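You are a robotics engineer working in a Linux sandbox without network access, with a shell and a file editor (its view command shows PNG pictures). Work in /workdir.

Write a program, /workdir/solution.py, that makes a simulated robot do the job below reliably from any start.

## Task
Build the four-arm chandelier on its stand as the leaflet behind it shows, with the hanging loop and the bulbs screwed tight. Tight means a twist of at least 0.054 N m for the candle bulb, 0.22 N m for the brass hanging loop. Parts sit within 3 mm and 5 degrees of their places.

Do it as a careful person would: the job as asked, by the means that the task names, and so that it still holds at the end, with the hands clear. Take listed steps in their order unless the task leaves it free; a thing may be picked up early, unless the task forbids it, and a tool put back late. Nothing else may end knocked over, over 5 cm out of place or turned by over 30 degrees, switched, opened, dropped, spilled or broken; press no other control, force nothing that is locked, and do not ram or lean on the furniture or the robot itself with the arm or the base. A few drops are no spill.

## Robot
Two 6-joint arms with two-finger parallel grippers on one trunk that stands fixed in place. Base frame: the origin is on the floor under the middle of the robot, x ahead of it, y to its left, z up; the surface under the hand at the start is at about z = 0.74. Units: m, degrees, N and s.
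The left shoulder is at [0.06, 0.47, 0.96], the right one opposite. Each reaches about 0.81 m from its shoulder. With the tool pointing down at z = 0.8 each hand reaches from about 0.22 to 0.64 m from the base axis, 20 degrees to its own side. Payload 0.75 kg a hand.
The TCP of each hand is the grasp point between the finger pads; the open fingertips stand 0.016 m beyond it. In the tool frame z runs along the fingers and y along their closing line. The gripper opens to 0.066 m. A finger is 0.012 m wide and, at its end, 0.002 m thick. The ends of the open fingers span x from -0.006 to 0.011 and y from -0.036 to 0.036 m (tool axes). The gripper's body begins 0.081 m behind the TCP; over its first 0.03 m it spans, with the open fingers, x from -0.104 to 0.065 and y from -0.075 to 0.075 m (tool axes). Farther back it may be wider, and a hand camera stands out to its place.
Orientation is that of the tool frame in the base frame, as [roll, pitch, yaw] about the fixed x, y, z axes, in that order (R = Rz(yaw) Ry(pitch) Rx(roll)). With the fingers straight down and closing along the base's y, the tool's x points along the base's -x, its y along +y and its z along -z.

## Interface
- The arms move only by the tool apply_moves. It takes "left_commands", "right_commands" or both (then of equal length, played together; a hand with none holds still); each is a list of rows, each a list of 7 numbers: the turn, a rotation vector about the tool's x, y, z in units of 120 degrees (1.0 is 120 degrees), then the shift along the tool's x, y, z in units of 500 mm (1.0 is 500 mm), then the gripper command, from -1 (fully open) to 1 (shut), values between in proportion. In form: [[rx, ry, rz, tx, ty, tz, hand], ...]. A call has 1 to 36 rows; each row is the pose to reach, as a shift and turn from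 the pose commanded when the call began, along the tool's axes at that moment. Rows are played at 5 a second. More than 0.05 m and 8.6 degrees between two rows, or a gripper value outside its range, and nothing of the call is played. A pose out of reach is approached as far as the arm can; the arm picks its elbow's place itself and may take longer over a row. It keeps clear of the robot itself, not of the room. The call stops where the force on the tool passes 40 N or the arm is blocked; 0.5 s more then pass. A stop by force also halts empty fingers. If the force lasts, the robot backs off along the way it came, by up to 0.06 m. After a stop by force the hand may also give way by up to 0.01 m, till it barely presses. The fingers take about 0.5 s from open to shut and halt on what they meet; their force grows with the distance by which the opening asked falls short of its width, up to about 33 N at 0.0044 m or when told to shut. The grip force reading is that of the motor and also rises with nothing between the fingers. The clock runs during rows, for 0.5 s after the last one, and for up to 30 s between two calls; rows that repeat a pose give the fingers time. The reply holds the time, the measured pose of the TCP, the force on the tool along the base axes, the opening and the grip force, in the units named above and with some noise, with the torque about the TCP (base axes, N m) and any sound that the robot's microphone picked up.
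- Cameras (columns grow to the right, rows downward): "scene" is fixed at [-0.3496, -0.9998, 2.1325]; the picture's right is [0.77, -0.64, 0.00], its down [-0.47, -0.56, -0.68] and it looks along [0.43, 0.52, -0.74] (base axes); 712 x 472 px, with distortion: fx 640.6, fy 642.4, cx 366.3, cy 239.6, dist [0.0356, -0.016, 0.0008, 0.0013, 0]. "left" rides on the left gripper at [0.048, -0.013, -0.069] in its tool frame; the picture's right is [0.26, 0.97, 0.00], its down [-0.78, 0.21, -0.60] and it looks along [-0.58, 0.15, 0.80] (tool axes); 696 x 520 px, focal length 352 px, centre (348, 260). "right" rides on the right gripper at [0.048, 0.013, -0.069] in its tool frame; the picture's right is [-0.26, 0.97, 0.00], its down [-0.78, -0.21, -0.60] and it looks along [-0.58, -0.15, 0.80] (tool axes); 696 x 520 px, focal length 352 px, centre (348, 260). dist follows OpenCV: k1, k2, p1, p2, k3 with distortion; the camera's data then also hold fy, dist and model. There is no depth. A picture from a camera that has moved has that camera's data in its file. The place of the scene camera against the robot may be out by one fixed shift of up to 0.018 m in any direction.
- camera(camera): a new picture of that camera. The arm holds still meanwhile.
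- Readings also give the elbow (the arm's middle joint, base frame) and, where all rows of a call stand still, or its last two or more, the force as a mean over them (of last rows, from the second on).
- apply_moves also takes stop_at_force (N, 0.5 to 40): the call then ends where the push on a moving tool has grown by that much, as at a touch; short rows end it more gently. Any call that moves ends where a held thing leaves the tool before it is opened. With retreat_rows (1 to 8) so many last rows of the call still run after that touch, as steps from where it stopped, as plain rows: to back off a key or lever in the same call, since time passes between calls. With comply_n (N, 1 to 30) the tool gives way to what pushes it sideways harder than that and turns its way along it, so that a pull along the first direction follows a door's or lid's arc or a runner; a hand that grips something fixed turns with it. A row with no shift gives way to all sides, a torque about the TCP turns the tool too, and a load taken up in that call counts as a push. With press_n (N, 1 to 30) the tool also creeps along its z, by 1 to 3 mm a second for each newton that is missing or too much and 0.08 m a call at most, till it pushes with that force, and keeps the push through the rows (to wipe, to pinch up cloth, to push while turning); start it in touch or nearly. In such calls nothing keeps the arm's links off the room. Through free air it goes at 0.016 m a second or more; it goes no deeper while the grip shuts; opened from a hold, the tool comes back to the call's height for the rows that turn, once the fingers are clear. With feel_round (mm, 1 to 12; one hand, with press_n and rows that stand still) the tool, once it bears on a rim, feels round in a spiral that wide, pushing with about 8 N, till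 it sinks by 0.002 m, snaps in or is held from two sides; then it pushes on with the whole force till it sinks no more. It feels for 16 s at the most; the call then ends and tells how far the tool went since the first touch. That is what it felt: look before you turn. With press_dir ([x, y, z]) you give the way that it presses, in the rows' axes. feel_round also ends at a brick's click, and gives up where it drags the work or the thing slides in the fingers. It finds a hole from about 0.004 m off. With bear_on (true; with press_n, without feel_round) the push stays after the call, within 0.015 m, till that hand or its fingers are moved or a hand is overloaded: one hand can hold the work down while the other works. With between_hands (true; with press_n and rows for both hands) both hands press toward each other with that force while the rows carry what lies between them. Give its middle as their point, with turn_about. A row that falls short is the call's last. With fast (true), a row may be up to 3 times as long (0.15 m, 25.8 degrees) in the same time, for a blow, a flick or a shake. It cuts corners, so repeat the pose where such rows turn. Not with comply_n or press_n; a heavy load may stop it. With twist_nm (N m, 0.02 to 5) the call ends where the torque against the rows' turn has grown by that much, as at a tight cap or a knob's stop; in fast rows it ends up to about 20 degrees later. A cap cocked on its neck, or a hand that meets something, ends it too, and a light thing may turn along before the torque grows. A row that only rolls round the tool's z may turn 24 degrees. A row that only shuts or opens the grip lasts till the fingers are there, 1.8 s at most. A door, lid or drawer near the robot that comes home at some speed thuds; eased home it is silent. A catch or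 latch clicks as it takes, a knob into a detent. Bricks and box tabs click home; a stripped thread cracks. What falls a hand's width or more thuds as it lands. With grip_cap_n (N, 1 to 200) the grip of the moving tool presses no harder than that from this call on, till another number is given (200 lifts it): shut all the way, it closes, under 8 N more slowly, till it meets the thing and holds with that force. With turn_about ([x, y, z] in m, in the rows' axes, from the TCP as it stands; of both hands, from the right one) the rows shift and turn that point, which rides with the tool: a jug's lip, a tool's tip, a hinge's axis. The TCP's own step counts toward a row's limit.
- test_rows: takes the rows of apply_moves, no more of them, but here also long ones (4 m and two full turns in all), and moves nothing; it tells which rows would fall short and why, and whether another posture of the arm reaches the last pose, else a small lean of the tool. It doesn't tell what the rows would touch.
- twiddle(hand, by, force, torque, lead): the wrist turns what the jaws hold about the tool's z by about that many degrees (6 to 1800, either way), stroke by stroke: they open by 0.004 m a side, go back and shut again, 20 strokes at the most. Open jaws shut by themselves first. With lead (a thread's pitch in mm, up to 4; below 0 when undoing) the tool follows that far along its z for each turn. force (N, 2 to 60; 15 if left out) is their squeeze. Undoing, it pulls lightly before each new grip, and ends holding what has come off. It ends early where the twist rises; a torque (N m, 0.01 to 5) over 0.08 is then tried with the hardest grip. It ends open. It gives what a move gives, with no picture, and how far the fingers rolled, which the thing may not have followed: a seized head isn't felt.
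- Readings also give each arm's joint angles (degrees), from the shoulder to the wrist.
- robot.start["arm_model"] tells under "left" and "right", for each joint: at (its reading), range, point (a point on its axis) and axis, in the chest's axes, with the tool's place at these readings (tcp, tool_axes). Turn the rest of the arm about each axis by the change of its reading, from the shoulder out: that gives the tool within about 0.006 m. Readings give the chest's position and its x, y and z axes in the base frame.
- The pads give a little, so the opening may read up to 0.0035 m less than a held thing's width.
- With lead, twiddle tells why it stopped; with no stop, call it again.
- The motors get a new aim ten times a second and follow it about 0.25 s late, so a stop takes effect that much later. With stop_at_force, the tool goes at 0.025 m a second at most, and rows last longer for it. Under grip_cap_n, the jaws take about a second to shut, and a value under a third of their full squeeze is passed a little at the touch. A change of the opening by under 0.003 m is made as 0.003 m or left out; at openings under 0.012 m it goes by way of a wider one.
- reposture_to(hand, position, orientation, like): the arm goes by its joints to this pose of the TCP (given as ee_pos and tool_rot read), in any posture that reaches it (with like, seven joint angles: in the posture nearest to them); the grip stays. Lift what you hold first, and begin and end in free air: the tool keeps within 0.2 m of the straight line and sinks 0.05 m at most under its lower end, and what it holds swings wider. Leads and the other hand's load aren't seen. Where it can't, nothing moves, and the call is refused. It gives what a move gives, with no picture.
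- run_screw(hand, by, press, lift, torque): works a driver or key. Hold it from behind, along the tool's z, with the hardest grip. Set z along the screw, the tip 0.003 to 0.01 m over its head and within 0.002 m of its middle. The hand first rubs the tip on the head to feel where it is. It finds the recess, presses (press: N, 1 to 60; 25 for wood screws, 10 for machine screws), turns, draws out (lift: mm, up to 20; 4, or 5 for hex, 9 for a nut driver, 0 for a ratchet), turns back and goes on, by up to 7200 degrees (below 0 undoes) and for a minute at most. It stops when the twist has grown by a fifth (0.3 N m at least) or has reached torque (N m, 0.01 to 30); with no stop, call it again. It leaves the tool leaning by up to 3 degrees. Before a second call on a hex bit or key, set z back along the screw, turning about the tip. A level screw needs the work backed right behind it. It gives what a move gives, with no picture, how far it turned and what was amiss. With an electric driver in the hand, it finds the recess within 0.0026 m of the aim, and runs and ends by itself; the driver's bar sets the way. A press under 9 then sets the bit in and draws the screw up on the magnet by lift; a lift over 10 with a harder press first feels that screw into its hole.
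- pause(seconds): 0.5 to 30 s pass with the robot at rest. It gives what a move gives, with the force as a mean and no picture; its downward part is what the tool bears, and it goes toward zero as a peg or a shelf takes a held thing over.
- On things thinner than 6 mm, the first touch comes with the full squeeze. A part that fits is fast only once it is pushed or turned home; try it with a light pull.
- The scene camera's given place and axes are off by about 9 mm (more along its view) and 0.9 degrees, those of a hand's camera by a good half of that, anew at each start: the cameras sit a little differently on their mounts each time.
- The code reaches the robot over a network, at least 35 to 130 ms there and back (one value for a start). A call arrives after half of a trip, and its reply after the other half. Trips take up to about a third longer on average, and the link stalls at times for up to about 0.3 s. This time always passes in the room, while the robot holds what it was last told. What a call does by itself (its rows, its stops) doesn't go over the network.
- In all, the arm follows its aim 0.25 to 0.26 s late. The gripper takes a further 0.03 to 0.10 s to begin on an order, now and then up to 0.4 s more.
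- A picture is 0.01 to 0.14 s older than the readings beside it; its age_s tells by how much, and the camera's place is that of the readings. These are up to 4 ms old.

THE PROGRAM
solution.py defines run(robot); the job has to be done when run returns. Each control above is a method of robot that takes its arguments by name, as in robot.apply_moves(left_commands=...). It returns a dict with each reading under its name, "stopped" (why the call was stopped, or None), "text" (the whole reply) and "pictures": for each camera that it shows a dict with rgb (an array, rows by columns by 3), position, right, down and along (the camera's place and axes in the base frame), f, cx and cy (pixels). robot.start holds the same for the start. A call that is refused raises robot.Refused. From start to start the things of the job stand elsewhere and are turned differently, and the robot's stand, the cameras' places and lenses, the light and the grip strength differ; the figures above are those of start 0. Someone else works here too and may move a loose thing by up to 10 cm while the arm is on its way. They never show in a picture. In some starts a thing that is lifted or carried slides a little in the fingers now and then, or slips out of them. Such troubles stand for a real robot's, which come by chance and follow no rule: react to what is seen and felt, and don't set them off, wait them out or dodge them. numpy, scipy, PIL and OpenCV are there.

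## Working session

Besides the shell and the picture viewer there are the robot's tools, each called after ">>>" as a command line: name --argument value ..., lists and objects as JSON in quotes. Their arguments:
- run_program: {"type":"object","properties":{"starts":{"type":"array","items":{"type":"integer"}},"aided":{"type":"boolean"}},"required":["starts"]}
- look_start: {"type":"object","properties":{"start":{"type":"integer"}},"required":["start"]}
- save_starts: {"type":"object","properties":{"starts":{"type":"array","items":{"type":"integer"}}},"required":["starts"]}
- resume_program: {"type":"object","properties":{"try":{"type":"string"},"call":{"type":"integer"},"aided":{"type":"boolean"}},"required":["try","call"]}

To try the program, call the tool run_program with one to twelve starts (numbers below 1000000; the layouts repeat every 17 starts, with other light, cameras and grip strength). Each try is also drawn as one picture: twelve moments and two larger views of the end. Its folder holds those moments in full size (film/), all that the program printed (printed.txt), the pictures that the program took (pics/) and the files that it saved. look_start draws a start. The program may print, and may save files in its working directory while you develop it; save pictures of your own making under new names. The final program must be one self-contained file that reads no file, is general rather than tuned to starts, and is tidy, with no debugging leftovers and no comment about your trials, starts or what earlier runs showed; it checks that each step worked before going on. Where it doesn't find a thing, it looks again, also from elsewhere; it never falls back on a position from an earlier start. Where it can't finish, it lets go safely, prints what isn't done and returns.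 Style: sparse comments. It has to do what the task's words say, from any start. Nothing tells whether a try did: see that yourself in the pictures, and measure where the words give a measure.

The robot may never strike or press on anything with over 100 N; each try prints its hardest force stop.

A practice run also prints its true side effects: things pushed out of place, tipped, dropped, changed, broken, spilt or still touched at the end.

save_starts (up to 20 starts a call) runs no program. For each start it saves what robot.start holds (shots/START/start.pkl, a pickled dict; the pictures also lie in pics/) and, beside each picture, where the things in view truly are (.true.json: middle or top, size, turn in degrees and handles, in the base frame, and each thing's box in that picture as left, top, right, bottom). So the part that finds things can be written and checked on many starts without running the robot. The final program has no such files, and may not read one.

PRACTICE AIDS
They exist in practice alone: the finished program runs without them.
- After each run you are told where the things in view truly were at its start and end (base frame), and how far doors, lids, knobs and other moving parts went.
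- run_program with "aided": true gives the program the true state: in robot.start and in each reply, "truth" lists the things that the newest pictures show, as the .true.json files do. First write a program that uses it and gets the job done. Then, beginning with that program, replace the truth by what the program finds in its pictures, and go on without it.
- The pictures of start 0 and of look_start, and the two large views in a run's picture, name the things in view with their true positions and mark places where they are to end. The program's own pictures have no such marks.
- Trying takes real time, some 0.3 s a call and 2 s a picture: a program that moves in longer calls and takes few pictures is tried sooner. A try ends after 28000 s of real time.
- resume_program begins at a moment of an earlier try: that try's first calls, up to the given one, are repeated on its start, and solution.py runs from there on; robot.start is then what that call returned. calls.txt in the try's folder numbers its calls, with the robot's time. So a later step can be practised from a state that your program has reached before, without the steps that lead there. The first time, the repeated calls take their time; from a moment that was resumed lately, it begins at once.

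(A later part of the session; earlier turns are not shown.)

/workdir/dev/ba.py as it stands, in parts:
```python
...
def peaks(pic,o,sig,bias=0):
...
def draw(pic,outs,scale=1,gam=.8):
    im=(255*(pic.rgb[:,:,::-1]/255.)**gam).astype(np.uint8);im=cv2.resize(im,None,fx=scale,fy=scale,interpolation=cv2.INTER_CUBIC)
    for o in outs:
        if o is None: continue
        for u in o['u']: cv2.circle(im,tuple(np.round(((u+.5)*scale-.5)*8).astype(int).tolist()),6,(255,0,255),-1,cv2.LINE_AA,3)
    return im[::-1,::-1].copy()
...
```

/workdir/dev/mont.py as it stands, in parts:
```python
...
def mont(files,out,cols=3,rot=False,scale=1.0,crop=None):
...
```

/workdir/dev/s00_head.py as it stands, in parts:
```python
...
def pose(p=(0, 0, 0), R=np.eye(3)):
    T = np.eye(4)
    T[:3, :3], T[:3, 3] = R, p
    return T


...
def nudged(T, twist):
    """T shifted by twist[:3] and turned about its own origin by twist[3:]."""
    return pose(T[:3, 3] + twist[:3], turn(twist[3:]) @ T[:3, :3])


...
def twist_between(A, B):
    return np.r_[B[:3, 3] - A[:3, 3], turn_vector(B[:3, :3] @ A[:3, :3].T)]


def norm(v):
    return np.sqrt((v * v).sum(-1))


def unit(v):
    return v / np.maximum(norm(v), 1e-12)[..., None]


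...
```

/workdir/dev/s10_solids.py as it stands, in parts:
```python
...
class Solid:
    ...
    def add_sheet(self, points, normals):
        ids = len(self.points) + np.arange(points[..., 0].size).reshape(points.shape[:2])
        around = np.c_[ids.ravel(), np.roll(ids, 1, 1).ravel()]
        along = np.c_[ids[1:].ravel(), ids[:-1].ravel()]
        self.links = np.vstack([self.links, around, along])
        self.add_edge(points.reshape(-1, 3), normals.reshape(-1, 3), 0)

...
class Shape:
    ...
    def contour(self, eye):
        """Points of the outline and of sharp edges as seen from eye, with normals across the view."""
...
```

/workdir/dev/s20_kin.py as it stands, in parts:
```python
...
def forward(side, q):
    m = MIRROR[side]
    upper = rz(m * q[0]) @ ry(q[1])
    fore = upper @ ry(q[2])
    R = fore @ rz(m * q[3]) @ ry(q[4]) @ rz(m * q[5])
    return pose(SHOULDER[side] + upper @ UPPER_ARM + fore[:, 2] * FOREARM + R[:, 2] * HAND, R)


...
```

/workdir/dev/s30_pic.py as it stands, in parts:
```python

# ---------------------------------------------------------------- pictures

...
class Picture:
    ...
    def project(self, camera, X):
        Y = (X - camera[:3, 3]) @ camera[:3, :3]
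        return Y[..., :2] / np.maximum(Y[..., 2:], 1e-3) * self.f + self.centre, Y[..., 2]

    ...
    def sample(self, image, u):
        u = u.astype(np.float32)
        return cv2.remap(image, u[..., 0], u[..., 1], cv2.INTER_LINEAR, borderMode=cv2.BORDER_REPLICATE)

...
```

View /workdir/tmp/m.jpg

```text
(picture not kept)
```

```bash
cd /workdir; cat > tmp/em1.py <<'E'
exec(open('dev/ba.py').read())
from scipy.optimize import least_squares
views,things,P=pickle.load(open('tmp/ba4.pkl','rb'))
D=[]
for v in views:
    D.append({k:v[k] for k in('cam','camread','tool','q','side','set','res','H','width','read')})
pickle.dump(D,open('tmp/em.pkl','wb'))
for i,v in enumerate(D):
    e=twist_between(v['camread'],v['cam']);R=v['tool'][:3,:3]
    sd=np.sqrt(np.diag(np.linalg.inv(v['H'])))
    print(i,v['side'][0],v['q'].round(0),'d',(e[:3]*1000).round(1),'rot base',(e[3:]/DEG).round(1),'tool',(R.T@e[3:]/DEG).round(1),'sd',(sd[:3].max()*1000).round(1),(sd[3:].max()/DEG).round(2),round(v['res'],2))
E
python tmp/em1.py
```

```text
0 l [ 26.  -7. 121.   3.  58. -91.] d [ 3.2 -3.2 10. ] rot base [ 3.4 -1.2 -2.9] tool [0.5 3.2 3.3] sd 0.2 0.04 0.35
1 l [ 61.  14.  82. -14.  85.   4.] d [ 0.7 -5.1  8.6] rot base [ 2.1 -3.5 -1.5] tool [-4.1 -0.5  1.4] sd 0.4 0.07 0.35
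2 l [ 26.  32.  60. -14.  89. -76.] d [  0.9 -10.1  11.9] rot base [ 3.9 -1.5 -1.2] tool [-0.9  4.   1.1] sd 0.4 0.07 0.27
3 l [ 57.   1. 107. -10.  80.  43.] d [ 3.9 12.   3.3] rot base [-0.6 -3.6 -3.1] tool [-0.5 -4.2  2.2] sd 0.6 0.12 0.83
4 l [47. 24. 66. -8. 82.  6.] d [-0.7 -4.3  6.6] rot base [ 3. -3. -1.] tool [-4.  -0.4  1.7] sd 0.5 0.08 0.26
5 l [ 39. -27. 131. -13.  58. -62.] d [ 2.6 -3.2 11.9] rot base [ 3.1 -2.2 -2.1] tool [-1.4  2.6  3.3] sd 0.3 0.05 0.39
6 l [59.  9. 89.  1. 58. 89.] d [-4.  -1.1  2. ] rot base [ 2.6 -3.5 -1.5] tool [-0.5 -3.4  3.1] sd 0.4 0.06 0.35
7 l [56. 21. 75.  8. 67. 77.] d [-3.1 -0.8  0.6] rot base [ 2.7 -3.4 -1.4] tool [-1.3 -3.5  2.6] sd 0.2 0.04 0.33
8 l [ 39. -21. 125.   1.  50. -84.] d [ 1.  -2.6  9.9] rot base [ 3.2 -2.  -2.2] tool [0.2 2.4 3.7] sd 0.3 0.05 0.31
9 l [ 42. -18. 131.   4.  48.  33.] d [-0.1  1.9  4. ] rot base [ 3.1 -2.6 -2.7] tool [-2.6 -1.5  3.8] sd 0.2 0.05 0.29
10 l [44. 46. 32.  1. 97. 40.] d [-2.4 -4.7  3.1] rot base [ 3.2 -2.9 -0.1] tool [-3.5 -2.5  0.5] sd 0.4 0.08 0.34
11 l [ 18.   5.  96.   4.  77. -15.] d [ 1.4 -1.1  6.4] rot base [ 4.  -1.3 -1.9] tool [-4.   1.1  2.1] sd 0.6 0.1 0.33
12 l [ 28.  22.  91.  14.  60. -79.] d [ 1.1 -3.3  7.5] rot base [ 3.4 -1.4 -2.7] tool [-0.   3.4  3.1] sd 0.1 0.03 0.41
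13 l [ 17.  -4. 121.  18.  45.  -9.] d [-2.1  0.9  3.6] rot base [ 3.7 -1.1 -3.1] tool [-2.7  0.7  4.1] sd 0.4 0.08 0.35
14 l [ 34.  28.  76. -10.  53. -85.] d [-2.5 -8.4  9.7] rot base [ 3.3 -1.8 -2.2] tool [-0.   2.6  3.5] sd 0.2 0.05 0.42
15 l [ 59.  -2. 121. -25.  41.  -5.] d [ 0.4 -4.4  9.3] rot base [ 1.9 -3.  -3.2] tool [-2.4 -0.2  4.1] sd 0.2 0.04 0.36
16 l [ 33.  12.  91. -14.  76. -16.] d [ 2.  -5.1  9.2] rot base [ 3.5 -2.2 -2.1] tool [-4.1  0.9  2.1] sd 0.4 0.09 0.26
17 l [ 37.   9. 111.   9.  51. 105.] d [-3.5  8.1  3.7] rot base [ 0.3 -1.8 -3.2] tool [ 1.1 -0.5  3.5] sd 0.3 0.08 0.74
18 l [  32.   16.   98.   10.   40. -123.] d [-2.7 -7.4  7.3] rot base [ 3.3 -1.3 -3. ] tool [1.8 1.2 4.2] sd 0.3 0.05 0.38
19 l [ 28.  -0. 123.   1.  50. -32.] d [ 2.4 -1.   8. ] rot base [ 3.1 -1.6 -3.4] tool [-2.6  1.6  3.8] sd 0.2 0.04 0.37
20 l [60. 11. 86. -3. 78. 72.] d [-0.6 -2.4  3.2] rot base [ 2.6 -3.7 -1.5] tool [-1.6 -4.1  1.9] sd 0.4 0.06 0.34
21 l [ 68.  10.  91. -15.  71.  -3.] d [ 0.6 -4.1  8.4] rot base [ 1.5 -3.7 -1.9] tool [-3.7 -0.1  2.4] sd 0.3 0.05 0.38
22 r [ 23.  14.  89. -19.  57. -94.] d [-0.4 -2.   3.6] rot base [-1.   1.9 -1.6] tool [-2.6  0.1  0.8] sd 0.4 0.07 0.58
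23 r [ 58.  -1. 104.  -9.  65.  63.] d [4.9 1.7 4.4] rot base [-1.7  0.5 -1.5] tool [2.  0.3 1.1] sd 0.2 0.04 0.37
24 r [ 62.  18.  79. -16.  70. -18.] d [ 0.3 -2.7  4.3] rot base [-1.3  0.7 -1.6] tool [-0.4  1.8  1.2] sd 0.3 0.05 0.35
25 r [ 38.   5. 112. -15.  60. 128.] d [ 7.2 -0.4  3.7] rot base [-2.   0.6 -1.3] tool [ 1.  -2.2  0.9] sd 0.3 0.06 0.39
26 r [ 46.  34.  55.  -6.  63. -59.] d [-5.   3.4  8.6] rot base [-2.8  1.7 -2. ] tool [-2.1  2.9  1.1] sd 1.0 0.14 0.54
27 r [ 60.  -8. 115. -18.  53.  33.] d [ 1.6 -0.3  3.6] rot base [-1.3  0.4 -1.5] tool [1.3 1.2 0.9] sd 0.2 0.03 0.34
28 r [ 29.  43.  58. -12.  89.  14.] d [1.4 5.4 5.2] rot base [-1.7  0.5 -1.5] tool [1.3 1.3 1.4] sd 0.4 0.09 0.57
29 r [ 23.  10. 112.  23.  39. -89.] d [-2.4 -1.1  2.1] rot base [-0.5  2.5  0. ] tool [-2.4  0.3  0.7] sd 0.2 0.05 0.47
30 r [20. 25. 82. 13. 84. 94.] d [7.  0.8 3.9] rot base [-2.   1.5 -0.4] tool [ 1.7 -1.4  1.1] sd 0.3 0.08 0.56
31 r [ 40.  -3. 106.   3.  69.  17.] d [2.1 1.8 5.9] rot base [-1.6  1.2 -1.1] tool [1.2 1.7 1.1] sd 0.2 0.04 0.34
32 r [ 42.  14.  87.   3.  53. -37.] d [-1.2 -2.9  2. ] rot base [-1.1  1.8 -0.8] tool [-1.2  1.7  1. ] sd 0.3 0.05 0.36
33 r [35.  2. 98. 10. 82. 45.] d [5.8 3.5 5.5] rot base [-2.1  1.3 -0.9] tool [2.1 0.8 1.3] sd 0.4 0.07 0.31
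34 r [54.  8. 91.  2. 71.  4.] d [ 2.  -0.3  5.7] rot base [-1.6  1.  -1.2] tool [0.5 1.8 1.2] sd 0.2 0.04 0.37
35 r [ 56.  -6. 111. -17.  65.  13.] d [1.2 0.2 4.9] rot base [-1.4  0.5 -1.6] tool [0.8 1.7 1. ] sd 0.3 0.04 0.36
36 r [  43.   43.   36.    5.   80. -102.] d [ 0.2 -7.2 -0.1] rot base [-1.6  1.9 -1.2] tool [-2.4 -0.2  1.4] sd 0.5 0.07 0.42
37 r [ 46.  -5. 109.   6.  63.  24.] d [2.8 1.1 5.6] rot base [-1.7  1.2 -0.9] tool [1.3 1.6 1. ] sd 0.2 0.04 0.37
38 r [44.  5. 95. 15. 75. 81.] d [7.7 1.2 3.8] rot base [-2.3  1.2 -0.6] tool [ 2.3 -0.6  1.2] sd 0.3 0.05 0.31
39 r [ 11.   0. 116.  26.  40. -96.] d [-2.4  0.8  2.3] rot base [-0.1  2.6  0.2] tool [-2.5  0.2  0.7] sd 0.3 0.06 0.58
40 r [ 54.  -5. 109. -14.  65.  70.] d [5.3 2.3 4.1] rot base [-1.7  0.4 -1.6] tool [ 2.1 -0.1  1. ] sd 0.2 0.04 0.37
41 r [  27.   33.   54.   14.   94. -111.] d [ 1.6 -4.8  3.4] rot base [-1.8  2.3 -0.8] tool [-2.6 -0.5  1.5] sd 0.4 0.05 0.5
42 r [41. 36. 48.  1. 99. 42.] d [4.4 3.3 4.6] rot base [-1.9  0.8 -1.4] tool [1.9 0.8 1.5] sd 0.6 0.09 0.47
43 r [ 51.  22.  66. -13.  98. -22.] d [1.1 0.5 7. ] rot base [-1.5  0.8 -1.8] tool [-0.6  1.9  1.4] sd 0.4 0.06 0.43
44 l [42. 13. 96.  0. 72. 42.] d [7.2 2.4 0.5] rot base [-0.2  1.7 -0.4] tool [0.2 1.7 0.4] sd 0.2 0.04 0.42
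45 l [ 41.  12. 110.   0.  58.  11.] d [7.  0.2 0.4] rot base [-0.2  1.6 -0.1] tool [1.  1.2 0.1] sd 0.1 0.03 0.42
46 l [ 54.   3. 129. -26.  39.  73.] d [7.7 4.  1. ] rot base [0.7 1.2 0.6] tool [-0.8  1.2 -0.3] sd 0.2 0.04 0.37
47 l [ 76.  11. 143. -78.  45. 144.] d [9.8 4.8 3.4] rot base [ 1.  -0.1  1.4] tool [-1.6 -0.2 -0.3] sd 0.2 0.04 0.58
48 l [ 76.  11. 148. -89.  43. 151.] d [10.5  4.1  3.8] rot base [ 0.8 -0.4  1.3] tool [-1.5 -0.3 -0.2] sd 0.2 0.04 0.59
49 l [ 61.   2. 119. -20.  57.  86.] d [6.3 4.3 0.9] rot base [0.7 1.5 0.3] tool [-1.1  1.3  0. ] sd 0.2 0.05 0.35
50 l [46. 31. 80.  3. 71. 30.] d [ 6.7  1.6 -0.7] rot base [-0.1  1.4 -0.3] tool [0.5 1.4 0.3] sd 0.2 0.06 0.47
51 l [ 63.  26. 102. -34.  47.  90.] d [8.  5.9 1. ] rot base [0.7 1.1 0.5] tool [-1.   1.1 -0.1] sd 0.2 0.06 0.48
52 l [36. 40. 65.  2. 78. 20.] d [ 5.   2.2 -2.2] rot base [-0.2  0.8 -1.2] tool [0.4 0.7 1.2] sd 0.2 0.07 0.84
53 r [52. 22. 70. -0. 88.  7.] d [-9.5 -2.1  1.3] rot base [-2.1 -1.   1.5] tool [ 2.2  0.8 -1.5] sd 0.3 0.05 0.41
54 r [56. 38. 45. -0. 96. 10.] d [-10.6  -2.1   1. ] rot base [-1.9 -1.1  1.1] tool [ 2.1  0.6 -1.1] sd 0.2 0.04 0.4
55 r [57. 23. 87. -2. 63. 13.] d [-10.7  -3.7  -0.6] rot base [-1.9 -1.3  2. ] tool [ 1.9  0.4 -2.3] sd 0.1 0.03 0.39
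56 r [ 60.  12. 114. -17.  28.  28.] d [-11.   -3.3  -5.2] rot base [-1.7 -1.5  2.3] tool [ 0.9  0.1 -3.1] sd 0.1 0.04 0.3
57 r [  62.   15.  130. -129.   16.  142.] d [-9.6  2.6 -2.3] rot base [-0.9 -1.3  2.3] tool [-0.6 -0.3 -2.7] sd 0.3 0.05 0.58
58 r [ 61.  13. 130. -92.  11. 104.] d [-9.4 -0.9 -7. ] rot base [-1.1 -2.1  2.5] tool [ 0.2 -0.8 -3.4] sd 0.2 0.06 0.43
59 r [29. 33. 82. 10. 76. 23.] d [-4.4 25.5 -9.3] rot base [-7.  -0.5  0.3] tool [ 6.9 -0.3  1.5] sd 0.4 0.11 1.13
60 r [19. 30. 92.  8. 72. 13.] d [ 1.3 14.8  6.9] rot base [-3.1  2.5  0.6] tool [3.  2.6 0.4] sd 0.2 0.06 0.7
61 r [ 28.   4. 135.  -8.  26.  34.] d [-9.6  5.8 -1.8] rot base [-2.1  0.   2.8] tool [ 1.4  0.3 -3.3] sd 0.2 0.07 0.33
62 r [  38.    9.  149. -112.   16.  147.] d [-6.9  8.8 -4.7] rot base [-1.6 -1.3  2.9] tool [-0.1 -1.  -3.4] sd 0.1 0.04 0.45
```

```bash
cd /workdir; cat > tmp/em2.py <<'E'
exec(open('dev/ba.py').read())
from scipy.optimize import least_squares
D=pickle.load(open('tmp/em.pkl','rb'))
bad={3,17,26,28,52,59,60}
def groups():
    for s in (16,0):
        for side in ('left','right'):
            yield s,side,[ (i,v) for i,v in enumerate(D) if v['set']==s and v['side']==side and i not in bad]
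for s,side,G in groups():
    print('==',s,side,len(G))
    print('fk vs read',np.array([twist_between(forward(side,v['q']),v['tool'])*[1e3,1e3,1e3,57,57,57] for i,v in G]).std(0),np.array([twist_between(forward(side,v['q']),v['tool'])*[1e3,1e3,1e3,57,57,57] for i,v in G]).mean(0))
    he=np.array([twist_between(inv(G[0][1]['tool'])@G[0][1]['camread'],inv(v['tool'])@v['camread'])*[1e3,1e3,1e3,57,57,57] for i,v in G]);print('he sd',he.std(0))
    HE=inv(G[0][1]['tool'])@G[0][1]['camread'];print(HE[:3,3]*1000,HE[:3,:3].T.ravel())
    for name,mask in (('joints+he',[1]*12+[0]*6),('all',[1]*18)):
        mask=np.array(mask)
        def model(x,v):
            x=x*mask
            T=forward(side,v['q']+x[:6])@inv(forward(side,v['q']))@v['tool']
            B=pose(SHOULDER[side])@nudged(np.eye(4),x[12:]*[MM,MM,MM,DEG,DEG,DEG])@pose(-SHOULDER[side])
            return B@T@nudged(HE,x[6:12]*[MM,MM,MM,DEG,DEG,DEG])
        def res(x): return np.array([twist_between(model(x,v),v['cam'])/[MM,MM,MM,DEG,DEG,DEG] for i,v in G])
        f=lambda x:np.r_[(res(x)/[.7,.7,.7,.15,.15,.15]).ravel(),x/np.array([3]*6+[5]*3+[1]*3+[3]*3+[.5]*3)]
        r=least_squares(f,np.zeros(18),loss='soft_l1');R=res(r.x)
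        print(name,r.x.round(2),'\n   rms',np.sqrt((R**2).mean(0)))
        if name=='joints+he' and s==16:
            for (i,v),e in zip(G,R): print('    ',i,v['q'].round(0),e.round(2))
E
python tmp/em2.py
```

```text
== 16 left 20
fk vs read [0.252 0.247 0.26  0.052 0.05  0.056] [ 0.127 -0.049 -0.077 -0.036 -0.008  0.051]
he sd [0.147 0.27  0.172 0.047 0.049 0.033]
[ 47.874 -12.305 -69.473] [ 0.258  0.966 -0.001 -0.776  0.206 -0.596 -0.576  0.154  0.803]
joints+he [ 1.56  0.63 -0.85 -4.33  0.62  0.41 -1.21 -0.32 -6.19  0.04 -0.31 -0.02  0.    0.    0.    0.    0.    0.  ] 
   rms [0.982 0.714 0.672 0.082 0.121 0.061]
     0 [ 26.  -7. 121.   3.  58. -91.] [-0.12 -0.72  0.    0.    0.02  0.06]
     1 [ 61.  14.  82. -14.  85.   4.] [ 1.3  -0.02  0.91  0.    0.21 -0.  ]
     2 [ 26.  32.  60. -14.  89. -76.] [ 0.93 -1.51  1.62  0.14  0.17 -0.04]
     4 [47. 24. 66. -8. 82.  6.] [ 0.63 -0.29  0.66  0.09  0.09 -0.03]
     5 [ 39. -27. 131. -13.  58. -62.] [ 0.05 -1.01 -0.43  0.06  0.02 -0.04]
     6 [59.  9. 89.  1. 58. 89.] [ 0.24 -0.49 -0.09  0.1   0.01  0.04]
     7 [56. 21. 75.  8. 67. 77.] [ 0.83  0.2   0.25 -0.09  0.01  0.11]
     8 [ 39. -21. 125.   1.  50. -84.] [ 0.34 -0.93 -0.59  0.12  0.   -0.01]
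     9 [ 42. -18. 131.   4.  48.  33.] [-1.3  -0.35 -0.77  0.05 -0.07  0.04]
     10 [44. 46. 32.  1. 97. 40.] [ 0.7  -1.24  1.38  0.09  0.01  0.06]
     11 [ 18.   5.  96.   4.  77. -15.] [-1.89 -0.64 -0.09 -0.01 -0.17 -0.  ]
     12 [ 28.  22.  91.  14.  60. -79.] [ 0.43  0.27  0.3  -0.02 -0.01  0.12]
     13 [ 17.  -4. 121.  18.  45.  -9.] [-2.07 -0.93 -0.84  0.2  -0.31  0.16]
     14 [ 34.  28.  76. -10.  53. -85.] [ 0.7  -0.12  0.66  0.01  0.08 -0.01]
     15 [ 59.  -2. 121. -25.  41.  -5.] [ 0.11  0.85 -0.52  0.03  0.07  0.01]
     16 [ 33.  12.  91. -14.  76. -16.] [-0.67 -0.39  0.57 -0.03  0.03 -0.06]
     18 [  32.   16.   98.   10.   40. -123.] [ 0.32 -0.43  0.22  0.03 -0.06  0.03]
     19 [ 28.  -0. 123.   1.  50. -32.] [-1.16  0.18 -0.1  -0.04 -0.14  0.02]
     20 [60. 11. 86. -3. 78. 72.] [ 0.06 -0.87 -0.41  0.13 -0.02 -0.01]
     21 [ 68.  10.  91. -15.  71.  -3.] [ 1.69  0.53 -0.07 -0.01  0.22 -0.06]
all [ 1.27 -0.05 -0.2  -4.25  0.38  0.16 -0.24  0.19 -7.48  0.02 -0.39 -0.03  0.88 -3.73 -0.38  0.26  0.2  -0.03] 
   rms [0.186 0.31  0.328 0.063 0.058 0.032]
== 16 right 20
fk vs read [0.2   0.222 0.288 0.06  0.057 0.035] [ 0.015  0.096 -0.17   0.018  0.016 -0.052]
he sd [0.257 0.162 0.198 0.041 0.049 0.027]
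[ 47.914  12.297 -69.925] [-0.255  0.967  0.002 -0.777 -0.204 -0.596 -0.576 -0.153  0.803]
joints+he [-0.24  1.34 -1.62 -0.73  2.46  1.01 -0.11  1.81 -5.73 -0.4  -0.35  0.07  0.    0.    0.    0.    0.    0.  ] 
   rms [1.119 1.886 1.211 0.193 0.106 0.114]
     22 [ 23.  14.  89. -19.  57. -94.] [0.91 1.47 0.96 0.06 0.01 0.28]
     23 [ 58.  -1. 104.  -9.  65.  63.] [ 1.54 -0.67 -0.02  0.01  0.22  0.06]
     24 [ 62.  18.  79. -16.  70. -18.] [ 0.98 -2.21  0.65  0.28  0.09  0.08]
     25 [ 38.   5. 112. -15.  60. 128.] [ 1.45 -0.08  0.13  0.02 -0.05  0.24]
     27 [ 60.  -8. 115. -18.  53.  33.] [ 0.73 -1.55 -1.87  0.1   0.11  0.11]
     29 [ 23.  10. 112.  23.  39. -89.] [-2.15  1.25 -0.24 -0.12 -0.02 -0.1 ]
     30 [20. 25. 82. 13. 84. 94.] [ 0.65  3.97  2.59 -0.26 -0.18  0.15]
     31 [ 40.  -3. 106.   3.  69.  17.] [-0.33  1.24 -0.89 -0.19  0.02  0.02]
     32 [ 42.  14.  87.   3.  53. -37.] [-0.83 -0.04 -0.16  0.16  0.07 -0.02]
     33 [35.  2. 98. 10. 82. 45.] [ 0.19  2.91 -0.24 -0.42  0.09  0.01]
     34 [54.  8. 91.  2. 71.  4.] [ 0.09 -0.79  0.77 -0.    0.11 -0.06]
     35 [ 56.  -6. 111. -17.  65.  13.] [ 0.52 -1.77 -1.31  0.08  0.1   0.1 ]
     36 [  43.   43.   36.    5.   80. -102.] [ 0.91  0.04  0.89  0.31  0.1  -0.11]
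     37 [ 46.  -5. 109.   6.  63.  24.] [-0.03  0.36 -0.58 -0.13  0.08 -0.09]
     38 [44.  5. 95. 15. 75. 81.] [ 1.49  1.46  0.31 -0.31  0.19 -0.03]
     39 [ 11.   0. 116.  26.  40. -96.] [-1.63  3.45 -0.31 -0.2   0.1  -0.05]
     40 [ 54.  -5. 109. -14.  65.  70.] [ 1.9  -0.15 -1.2  -0.02  0.11  0.08]
     41 [  27.   33.   54.   14.   94. -111.] [ 0.67  1.57  1.71 -0.09  0.08 -0.11]
     42 [41. 36. 48.  1. 99. 42.] [ 1.15  3.44  2.4  -0.21 -0.07  0.01]
     43 [ 51.  22.  66. -13.  98. -22.] [ 1.02 -1.33  1.76  0.12 -0.01  0.11]
all [ 0.12 -0.28 -0.14 -0.79  2.11  1.35  0.56  3.48 -4.03 -0.27 -0.41  0.09  6.58  1.89  2.21 -0.33  0.48  0.  ] 
   rms [0.44  0.431 0.496 0.073 0.1   0.061]
== 0 left 8
fk vs read [0.236 0.134 0.285 0.071 0.036 0.053] [ 0.192 -0.037  0.039 -0.016 -0.042  0.077]
he sd [0.107 0.101 0.201 0.043 0.025 0.01 ]
[ 47.713 -12.397 -69.189] [ 0.256  0.967  0.001 -0.775  0.206 -0.597 -0.578  0.152  0.802]
joints+he [-0.51  0.19 -0.41  1.22  1.06 -1.13 -6.43  2.25  1.68 -0.04  0.23  0.08  0.    0.    0.    0.    0.    0.  ] 
   rms [0.389 0.692 0.495 0.089 0.082 0.08 ]
all [-0.22  0.31 -0.39  1.3   0.99 -0.88 -4.9   1.41  1.69 -0.08  0.02  0.07  3.13  1.84  1.87  0.02  0.1   0.01] 
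   rms [0.158 0.381 0.314 0.061 0.079 0.081]
== 0 right 8
fk vs read [0.156 0.203 0.256 0.045 0.042 0.054] [ 0.058  0.166 -0.007  0.037 -0.044 -0.026]
he sd [0.266 0.185 0.235 0.02  0.028 0.072]
[ 47.991  12.638 -70.239] [-0.256  0.967  0.001 -0.775 -0.205 -0.598 -0.578 -0.153  0.802]
joints+he [ 0.31  0.51 -0.54 -2.1   0.84 -0.84  9.35  8.81 -2.38 -0.07  0.13 -0.19  0.    0.    0.    0.    0.    0.  ] 
   rms [0.432 0.737 1.53  0.19  0.327 0.055]
all [ 0.62 -0.55  0.12 -2.16  0.89 -0.57  9.43  9.17 -2.23  0.13 -0.04 -0.16  4.04  0.7  -0.97 -0.27  0.48  0.02] 
   rms [0.288 0.519 1.352 0.144 0.269 0.057]
```

```bash
cd /workdir; cat > tmp/f1.py <<'E'
exec(open('dev/ba.py').read())
sys.path.insert(0,'dev');from mont import mont
log=pickle.load(open('runs/008_start16/log.pkl','rb'))
L=[l for l in log if l['tag'] in('grip','own')]
ims=[]
for l in L:
    im=l['pic']['rgb'][:,:,::-1];ims.append((255*(im/255.)**.5).astype(np.uint8));print(l['tag'],l['read']['right_width'])
mont([ims[1],ims[3],ims[0],ims[4],ims[2],ims[6]],'tmp/m.jpg',3)
E
python tmp/f1.py
```

```text
grip 0.066
own 0.066
grip 0.0
own 0.0
grip 0.0
own 0.0
grip 0.0656
own 0.0656
grip 0.0656
own 0.0656
```

View /workdir/tmp/m.jpg

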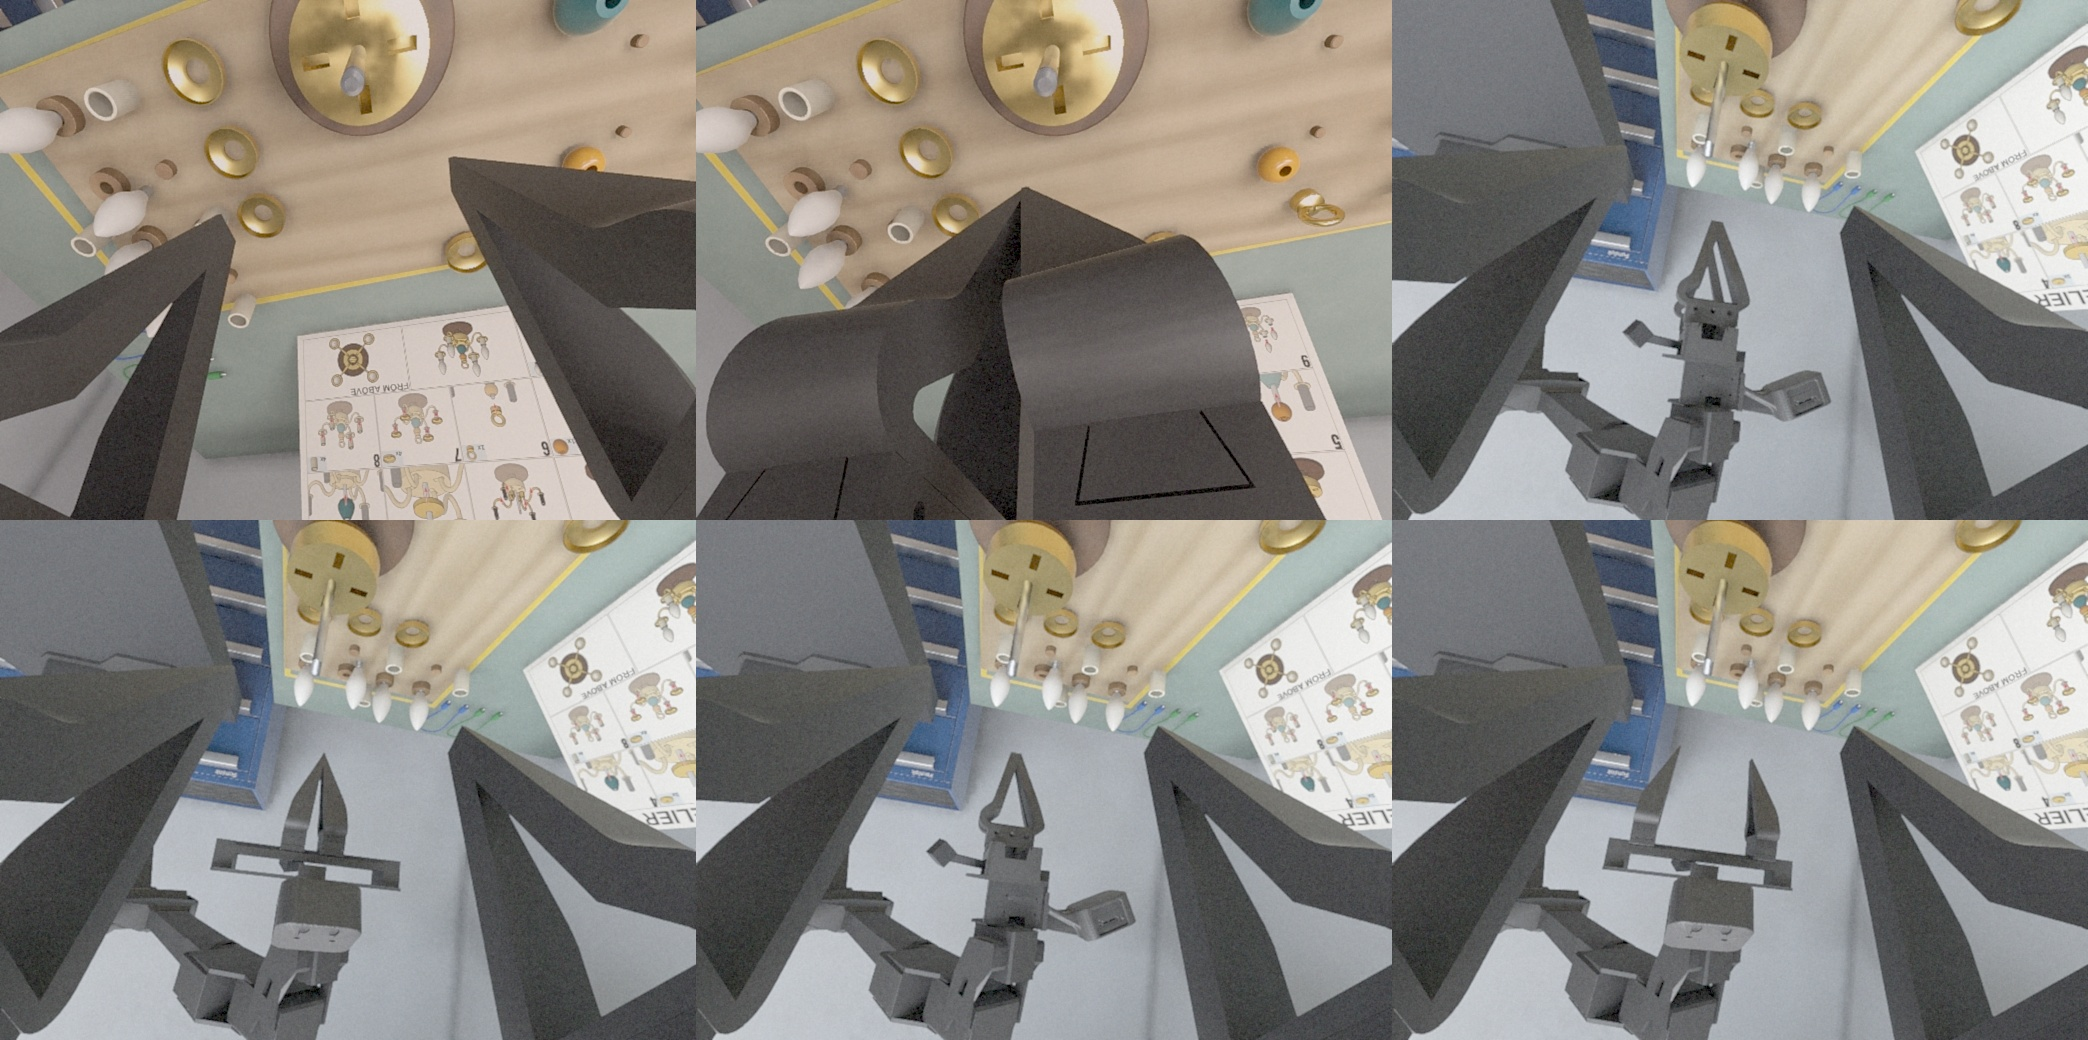

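```bash
cd /workdir; cat > tmp/f2.py <<'E'
exec(open('dev/ba.py').read())
sys.path.insert(0,'dev');from mont import mont
from scipy.optimize import least_squares
class Wedge(Solid):
    def __init__(self, base, tip):
        super().__init__()
        base, tip = np.array(base) * MM, np.array(tip) * MM
        ends = [np.linspace(c, np.roll(c, -1, 0), 6).transpose(1, 0, 2).reshape(-1, 3) for c in (base, tip)]
        faces = unit(np.cross(np.roll(base, -1, 0) - base, tip - base)).repeat(6, 0)
        self.add_sheet(np.vstack([np.linspace(*ends, 24), ends[1][None]]), np.vstack([[faces] * 24, [faces * 0 + UP]]))
def rect(x0,x1,y0,y1,z,y2=None): return [(x0,y0,z),(x1,y0,z),(x1,y1,z),(x0,y1 if y2 is None else y2,z)]
def finger(p): return Shape(Wedge(rect(p[0],p[1],p[2],p[3],-6,p[9]),rect(p[4],p[5],p[6],p[7],p[8])))
def HE(side):
    m=MIRROR[side];R=np.array([(-m*.2565,.9665,0),(-.7755,-m*.2055,-.597),(-.577,-m*.153,.802)]).T
    return pose([.048,m*.0125,-.0695],Rotation.from_matrix(R).as_matrix())
V=[]
for s in range(17):
    st=pickle.load(open(f'shots/{s}/start.pkl','rb'))
    for side in('left','right'): V.append(dict(pic=Picture(st['pictures'][side]),key=(s,side),width=st[side+'_width']))
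log=pickle.load(open('runs/008_start16/log.pkl','rb'))
for l in [log[2],log[12],log[25],log[30]]+[l for l in log if l['tag']=='own'][:2]: V.append(dict(pic=Picture(l['pic']),key=(16,l['side']),width=l['read'][l['side']+'_width']))
anchor={(16,'left'):[-.4,.4,-7.4],(16,'right'):[.5,3.3,-4.4],(0,'left'):[-5.2,1.5,2],(0,'right'):[9.4,9.3,-3]}
def pts(sh,cam,width):
    X=[];N=[];ID=[]
    for sg in(1,-1):
        F=np.array([1,sg,1.]);eye=cam[:3,3]*F-[0,width/2,0]
        P_,M=sh.contour(eye);X.append((P_+[0,width/2,0])*F);N.append(M*F);ID.append(np.c_[sh.dev+(0*sh.dev[0]+sg,)])
    return np.vstack(X),np.vstack(N),np.vstack(ID)
p=np.array([-12,12,0,9,-3,3,0,1.5,16,9.])
keys=sorted(set(v['key'] for v in V));X6={k:np.zeros(6) for k in keys}
sh=finger(p)
g=np.mgrid[-14:15,-14:15,-14:15].reshape(3,-1).T*MM
for v in V[:34]:
    cam=HE(v['key'][1]);X,N,_=pts(sh,cam,v['width']);n=unit((N@cam[:3,:3])[:,:2])
    u,_=v['pic'].project(cam,X[None]-g[:,None]);L=np.log(cv2.GaussianBlur(v['pic'].channels[...,0].copy(),(0,0),2)+8)
    sc=np.clip(v['pic'].sample(L,u+4*n)-v['pic'].sample(L,u-4*n),-.5,.5).mean(1)-.002*(g**2).sum(1)/.005**2
    X6[v['key']][:3]=g[sc.argmax()];print(v['key'],g[sc.argmax()]*1000,sc.max().round(2),end='; ')
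for sig in[6,5,4,3,3,2,2,1.5,1.5,1]:
    sh=finger(p);dV=[(finger(p+.01*e).points-sh.points)/.01 for e in np.eye(len(p))]
    n_=6*len(keys)+len(p);H=np.zeros((n_,n_));b=np.zeros(n_);rr=[]
    for v in V:
        a=keys.index(v['key']);cam=nudged(HE(v['key'][1]),X6[v['key']]);X,N,ID=pts(sh,cam,v['width'])
        if v['width']<.01:
            k=(np.abs(X[:,1])>.0005);X,N,ID=X[k],N[k],ID[k]
        u,z=v['pic'].project(cam,X);m=N@cam[:3,:3];n=unit(m[:,:2]);gg=N*(v['pic'].f/z/norm(m[:,:2]))[:,None]
        o=dict(u=u,n=n);v['o']=o;off,w=peaks(v['pic'],o,sig);w=w/(1+(off/sig*1.5)**2)**2/(.25+sig**2/4)*.2;rr.append(np.median(np.abs(off)))
        i=ID[:,0].astype(int);F=np.c_[0*i+1,ID[:,3],0*i+1]
        J=np.hstack([-gg,-np.cross(X-cam[:3,3],gg)]+[(d[i]*F*gg).sum(1)[:,None] for d in dV]);ids=list(range(6*a,6*a+6))+list(range(n_-len(p),n_))
        H[np.ix_(ids,ids)]+=J.T@(J*w[:,None]);b[ids]+=J.T@(w*off)
    for a,k in enumerate(keys):
        pr=1/np.repeat([.005 if k not in anchor else .0012,.007],3)**2;s=slice(6*a,6*a+6);H[s,s]+=np.diag(pr);b[s]+=pr*(np.r_[np.array(anchor.get(k,[0,0,0]))*MM,0,0,0]-X6[k])
    s=slice(n_-len(p),n_);pr=1/np.array([3,3,1,3,3,3,.3,1,.3,3])**2;H[s,s]+=np.diag(pr);b[s]+=pr*(np.array([-12,12,0,9,-3,3,0,1.5,16,9.])-p)
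    x=np.linalg.solve(H,b)
    for a,k in enumerate(keys): X6[k]+=x[6*a:6*a+6]
    p+=x[s];print(sig,np.median(rr).round(2),p.round(2))
print(np.array(rr).round(2))
A=np.array([X6[k]/[MM,MM,MM,DEG,DEG,DEG] for k in keys]);print(A.mean(0),A.std(0),np.abs(A).max(0))
for k in anchor: print(k,X6[k]/[MM,MM,MM,DEG,DEG,DEG],anchor[k])
mont([draw(V[i]['pic'],[V[i]['o']],2,.5)[380:900,350:1050] for i in(0,1,7,34,36,39)],'tmp/m.jpg',3)
E
python tmp/f2.py
```

```text
(0, 'left') [-9.  2.  4.] 0.34; (0, 'right') [ 5.  7. -1.] 0.43; (1, 'left') [-6.  3.  5.] 0.37; (1, 'right') [ 3.  3. -9.] 0.42; (2, 'left') [ -3.  -4. -10.] 0.41; (2, 'right') [-4.  1.  5.] 0.4; (3, 'left') [-7. -2. -1.] 0.38; (3, 'right') [-1. -2.  4.] 0.38; (4, 'left') [-4.  2. -3.] 0.36; (4, 'right') [-13.   0.   1.] 0.35; (5, 'left') [-1.  1. -3.] 0.36; (5, 'right') [ 0.  0. -4.] 0.42; (6, 'left') [-2.  0.  0.] 0.41; (6, 'right') [-1. -1.  3.] 0.38; (7, 'left') [-4. -1.  5.] 0.33; (7, 'right') [-7. -1.  4.] 0.42; (8, 'left') [ -3.  -3. -10.] 0.38; (8, 'right') [-4.  2. -1.] 0.42; (9, 'left') [-8.  3.  3.] 0.36; (9, 'right') [-10.  -2.   3.] 0.39; (10, 'left') [0. 2. 2.] 0.34; (10, 'right') [-2.  2.  2.] 0.41; (11, 'left') [-8. -6.  3.] 0.39; (11, 'right') [2. 1. 3.] 0.4; (12, 'left') [-8. -3.  1.] 0.29; (12, 'right') [ 2. -3.  0.] 0.39; (13, 'left') [-2.  2.  2.] 0.37; (13, 'right') [-5.  0. -1.] 0.38; (14, 'left') [-6. -2. -3.] 0.4; (14, 'right') [-1.  2. -3.] 0.39; (15, 'left') [ 2.  0. -8.] 0.32; (15, 'right') [-11.  -1.   9.] 0.32; (16, 'left') [-5.  1. -5.] 0.4; (16, 'right') [-4.  3. -5.] 0.4; 6 2.89 [-9.15 14.42  1.28  7.14 -1.29  7.33 -0.    1.38 15.98  9.  ]
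5 1.06 [-8.55 13.63  1.4   8.71 -1.56  8.04 -0.14  1.28 15.93  9.  ]
4 0.35 [-8.67 13.12  1.53  9.67 -1.55  8.22 -0.18  1.25 15.9   9.  ]
3 0.2 [-8.64 13.01  1.52  9.95 -1.49  8.3  -0.24  1.21 15.86  9.  ]
3 0.15 [-8.65 12.97  1.52 10.05 -1.49  8.31 -0.24  1.21 15.86  9.  ]
2 0.15 [-8.64 12.97  1.51 10.07 -1.44  8.34 -0.28  1.19 15.82  9.  ]
2 0.14 [-8.64 12.97  1.51 10.08 -1.44  8.34 -0.28  1.19 15.82  9.  ]
1.5 0.13 [-8.65 12.96  1.51 10.09 -1.44  8.34 -0.29  1.19 15.81  9.  ]
1.5 0.12 [-8.67 12.95  1.52 10.1  -1.45  8.33 -0.28  1.2  15.82  9.  ]
1 0.12 [-8.75 12.91  1.57 10.15 -1.5   8.28 -0.25  1.25 15.84  9.  ]
[0.1  0.08 0.1  0.06 0.15 0.08 0.12 0.1  0.18 0.08 0.13 0.07 0.18 0.08 0.1  0.11 0.14 0.11 0.24 0.27 0.1  0.18 0.09 0.13 0.11 0.08 0.09 0.14 0.16 0.1  0.64 0.13 0.16
 0.13 0.08 0.16 0.13 0.15 0.11 1.02]
[ 0.008  0.173 -0.066  0.012  0.    -0.035] [4.06  2.598 4.607 0.132 0.172 0.219] [9.405 7.72  9.816 0.327 0.478 0.519]
(16, 'left') [-1.036  0.491 -6.335  0.126 -0.264 -0.365] [-0.4, 0.4, -7.4]
(16, 'right') [ 0.076  3.362 -4.473 -0.003 -0.311 -0.044] [0.5, 3.3, -4.4]
(0, 'left') [-5.42   1.605  2.108  0.004 -0.076 -0.017] [-5.2, 1.5, 2]
(0, 'right') [ 9.07   7.72  -2.102  0.085  0.12   0.153] [9.4, 9.3, -3]
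```

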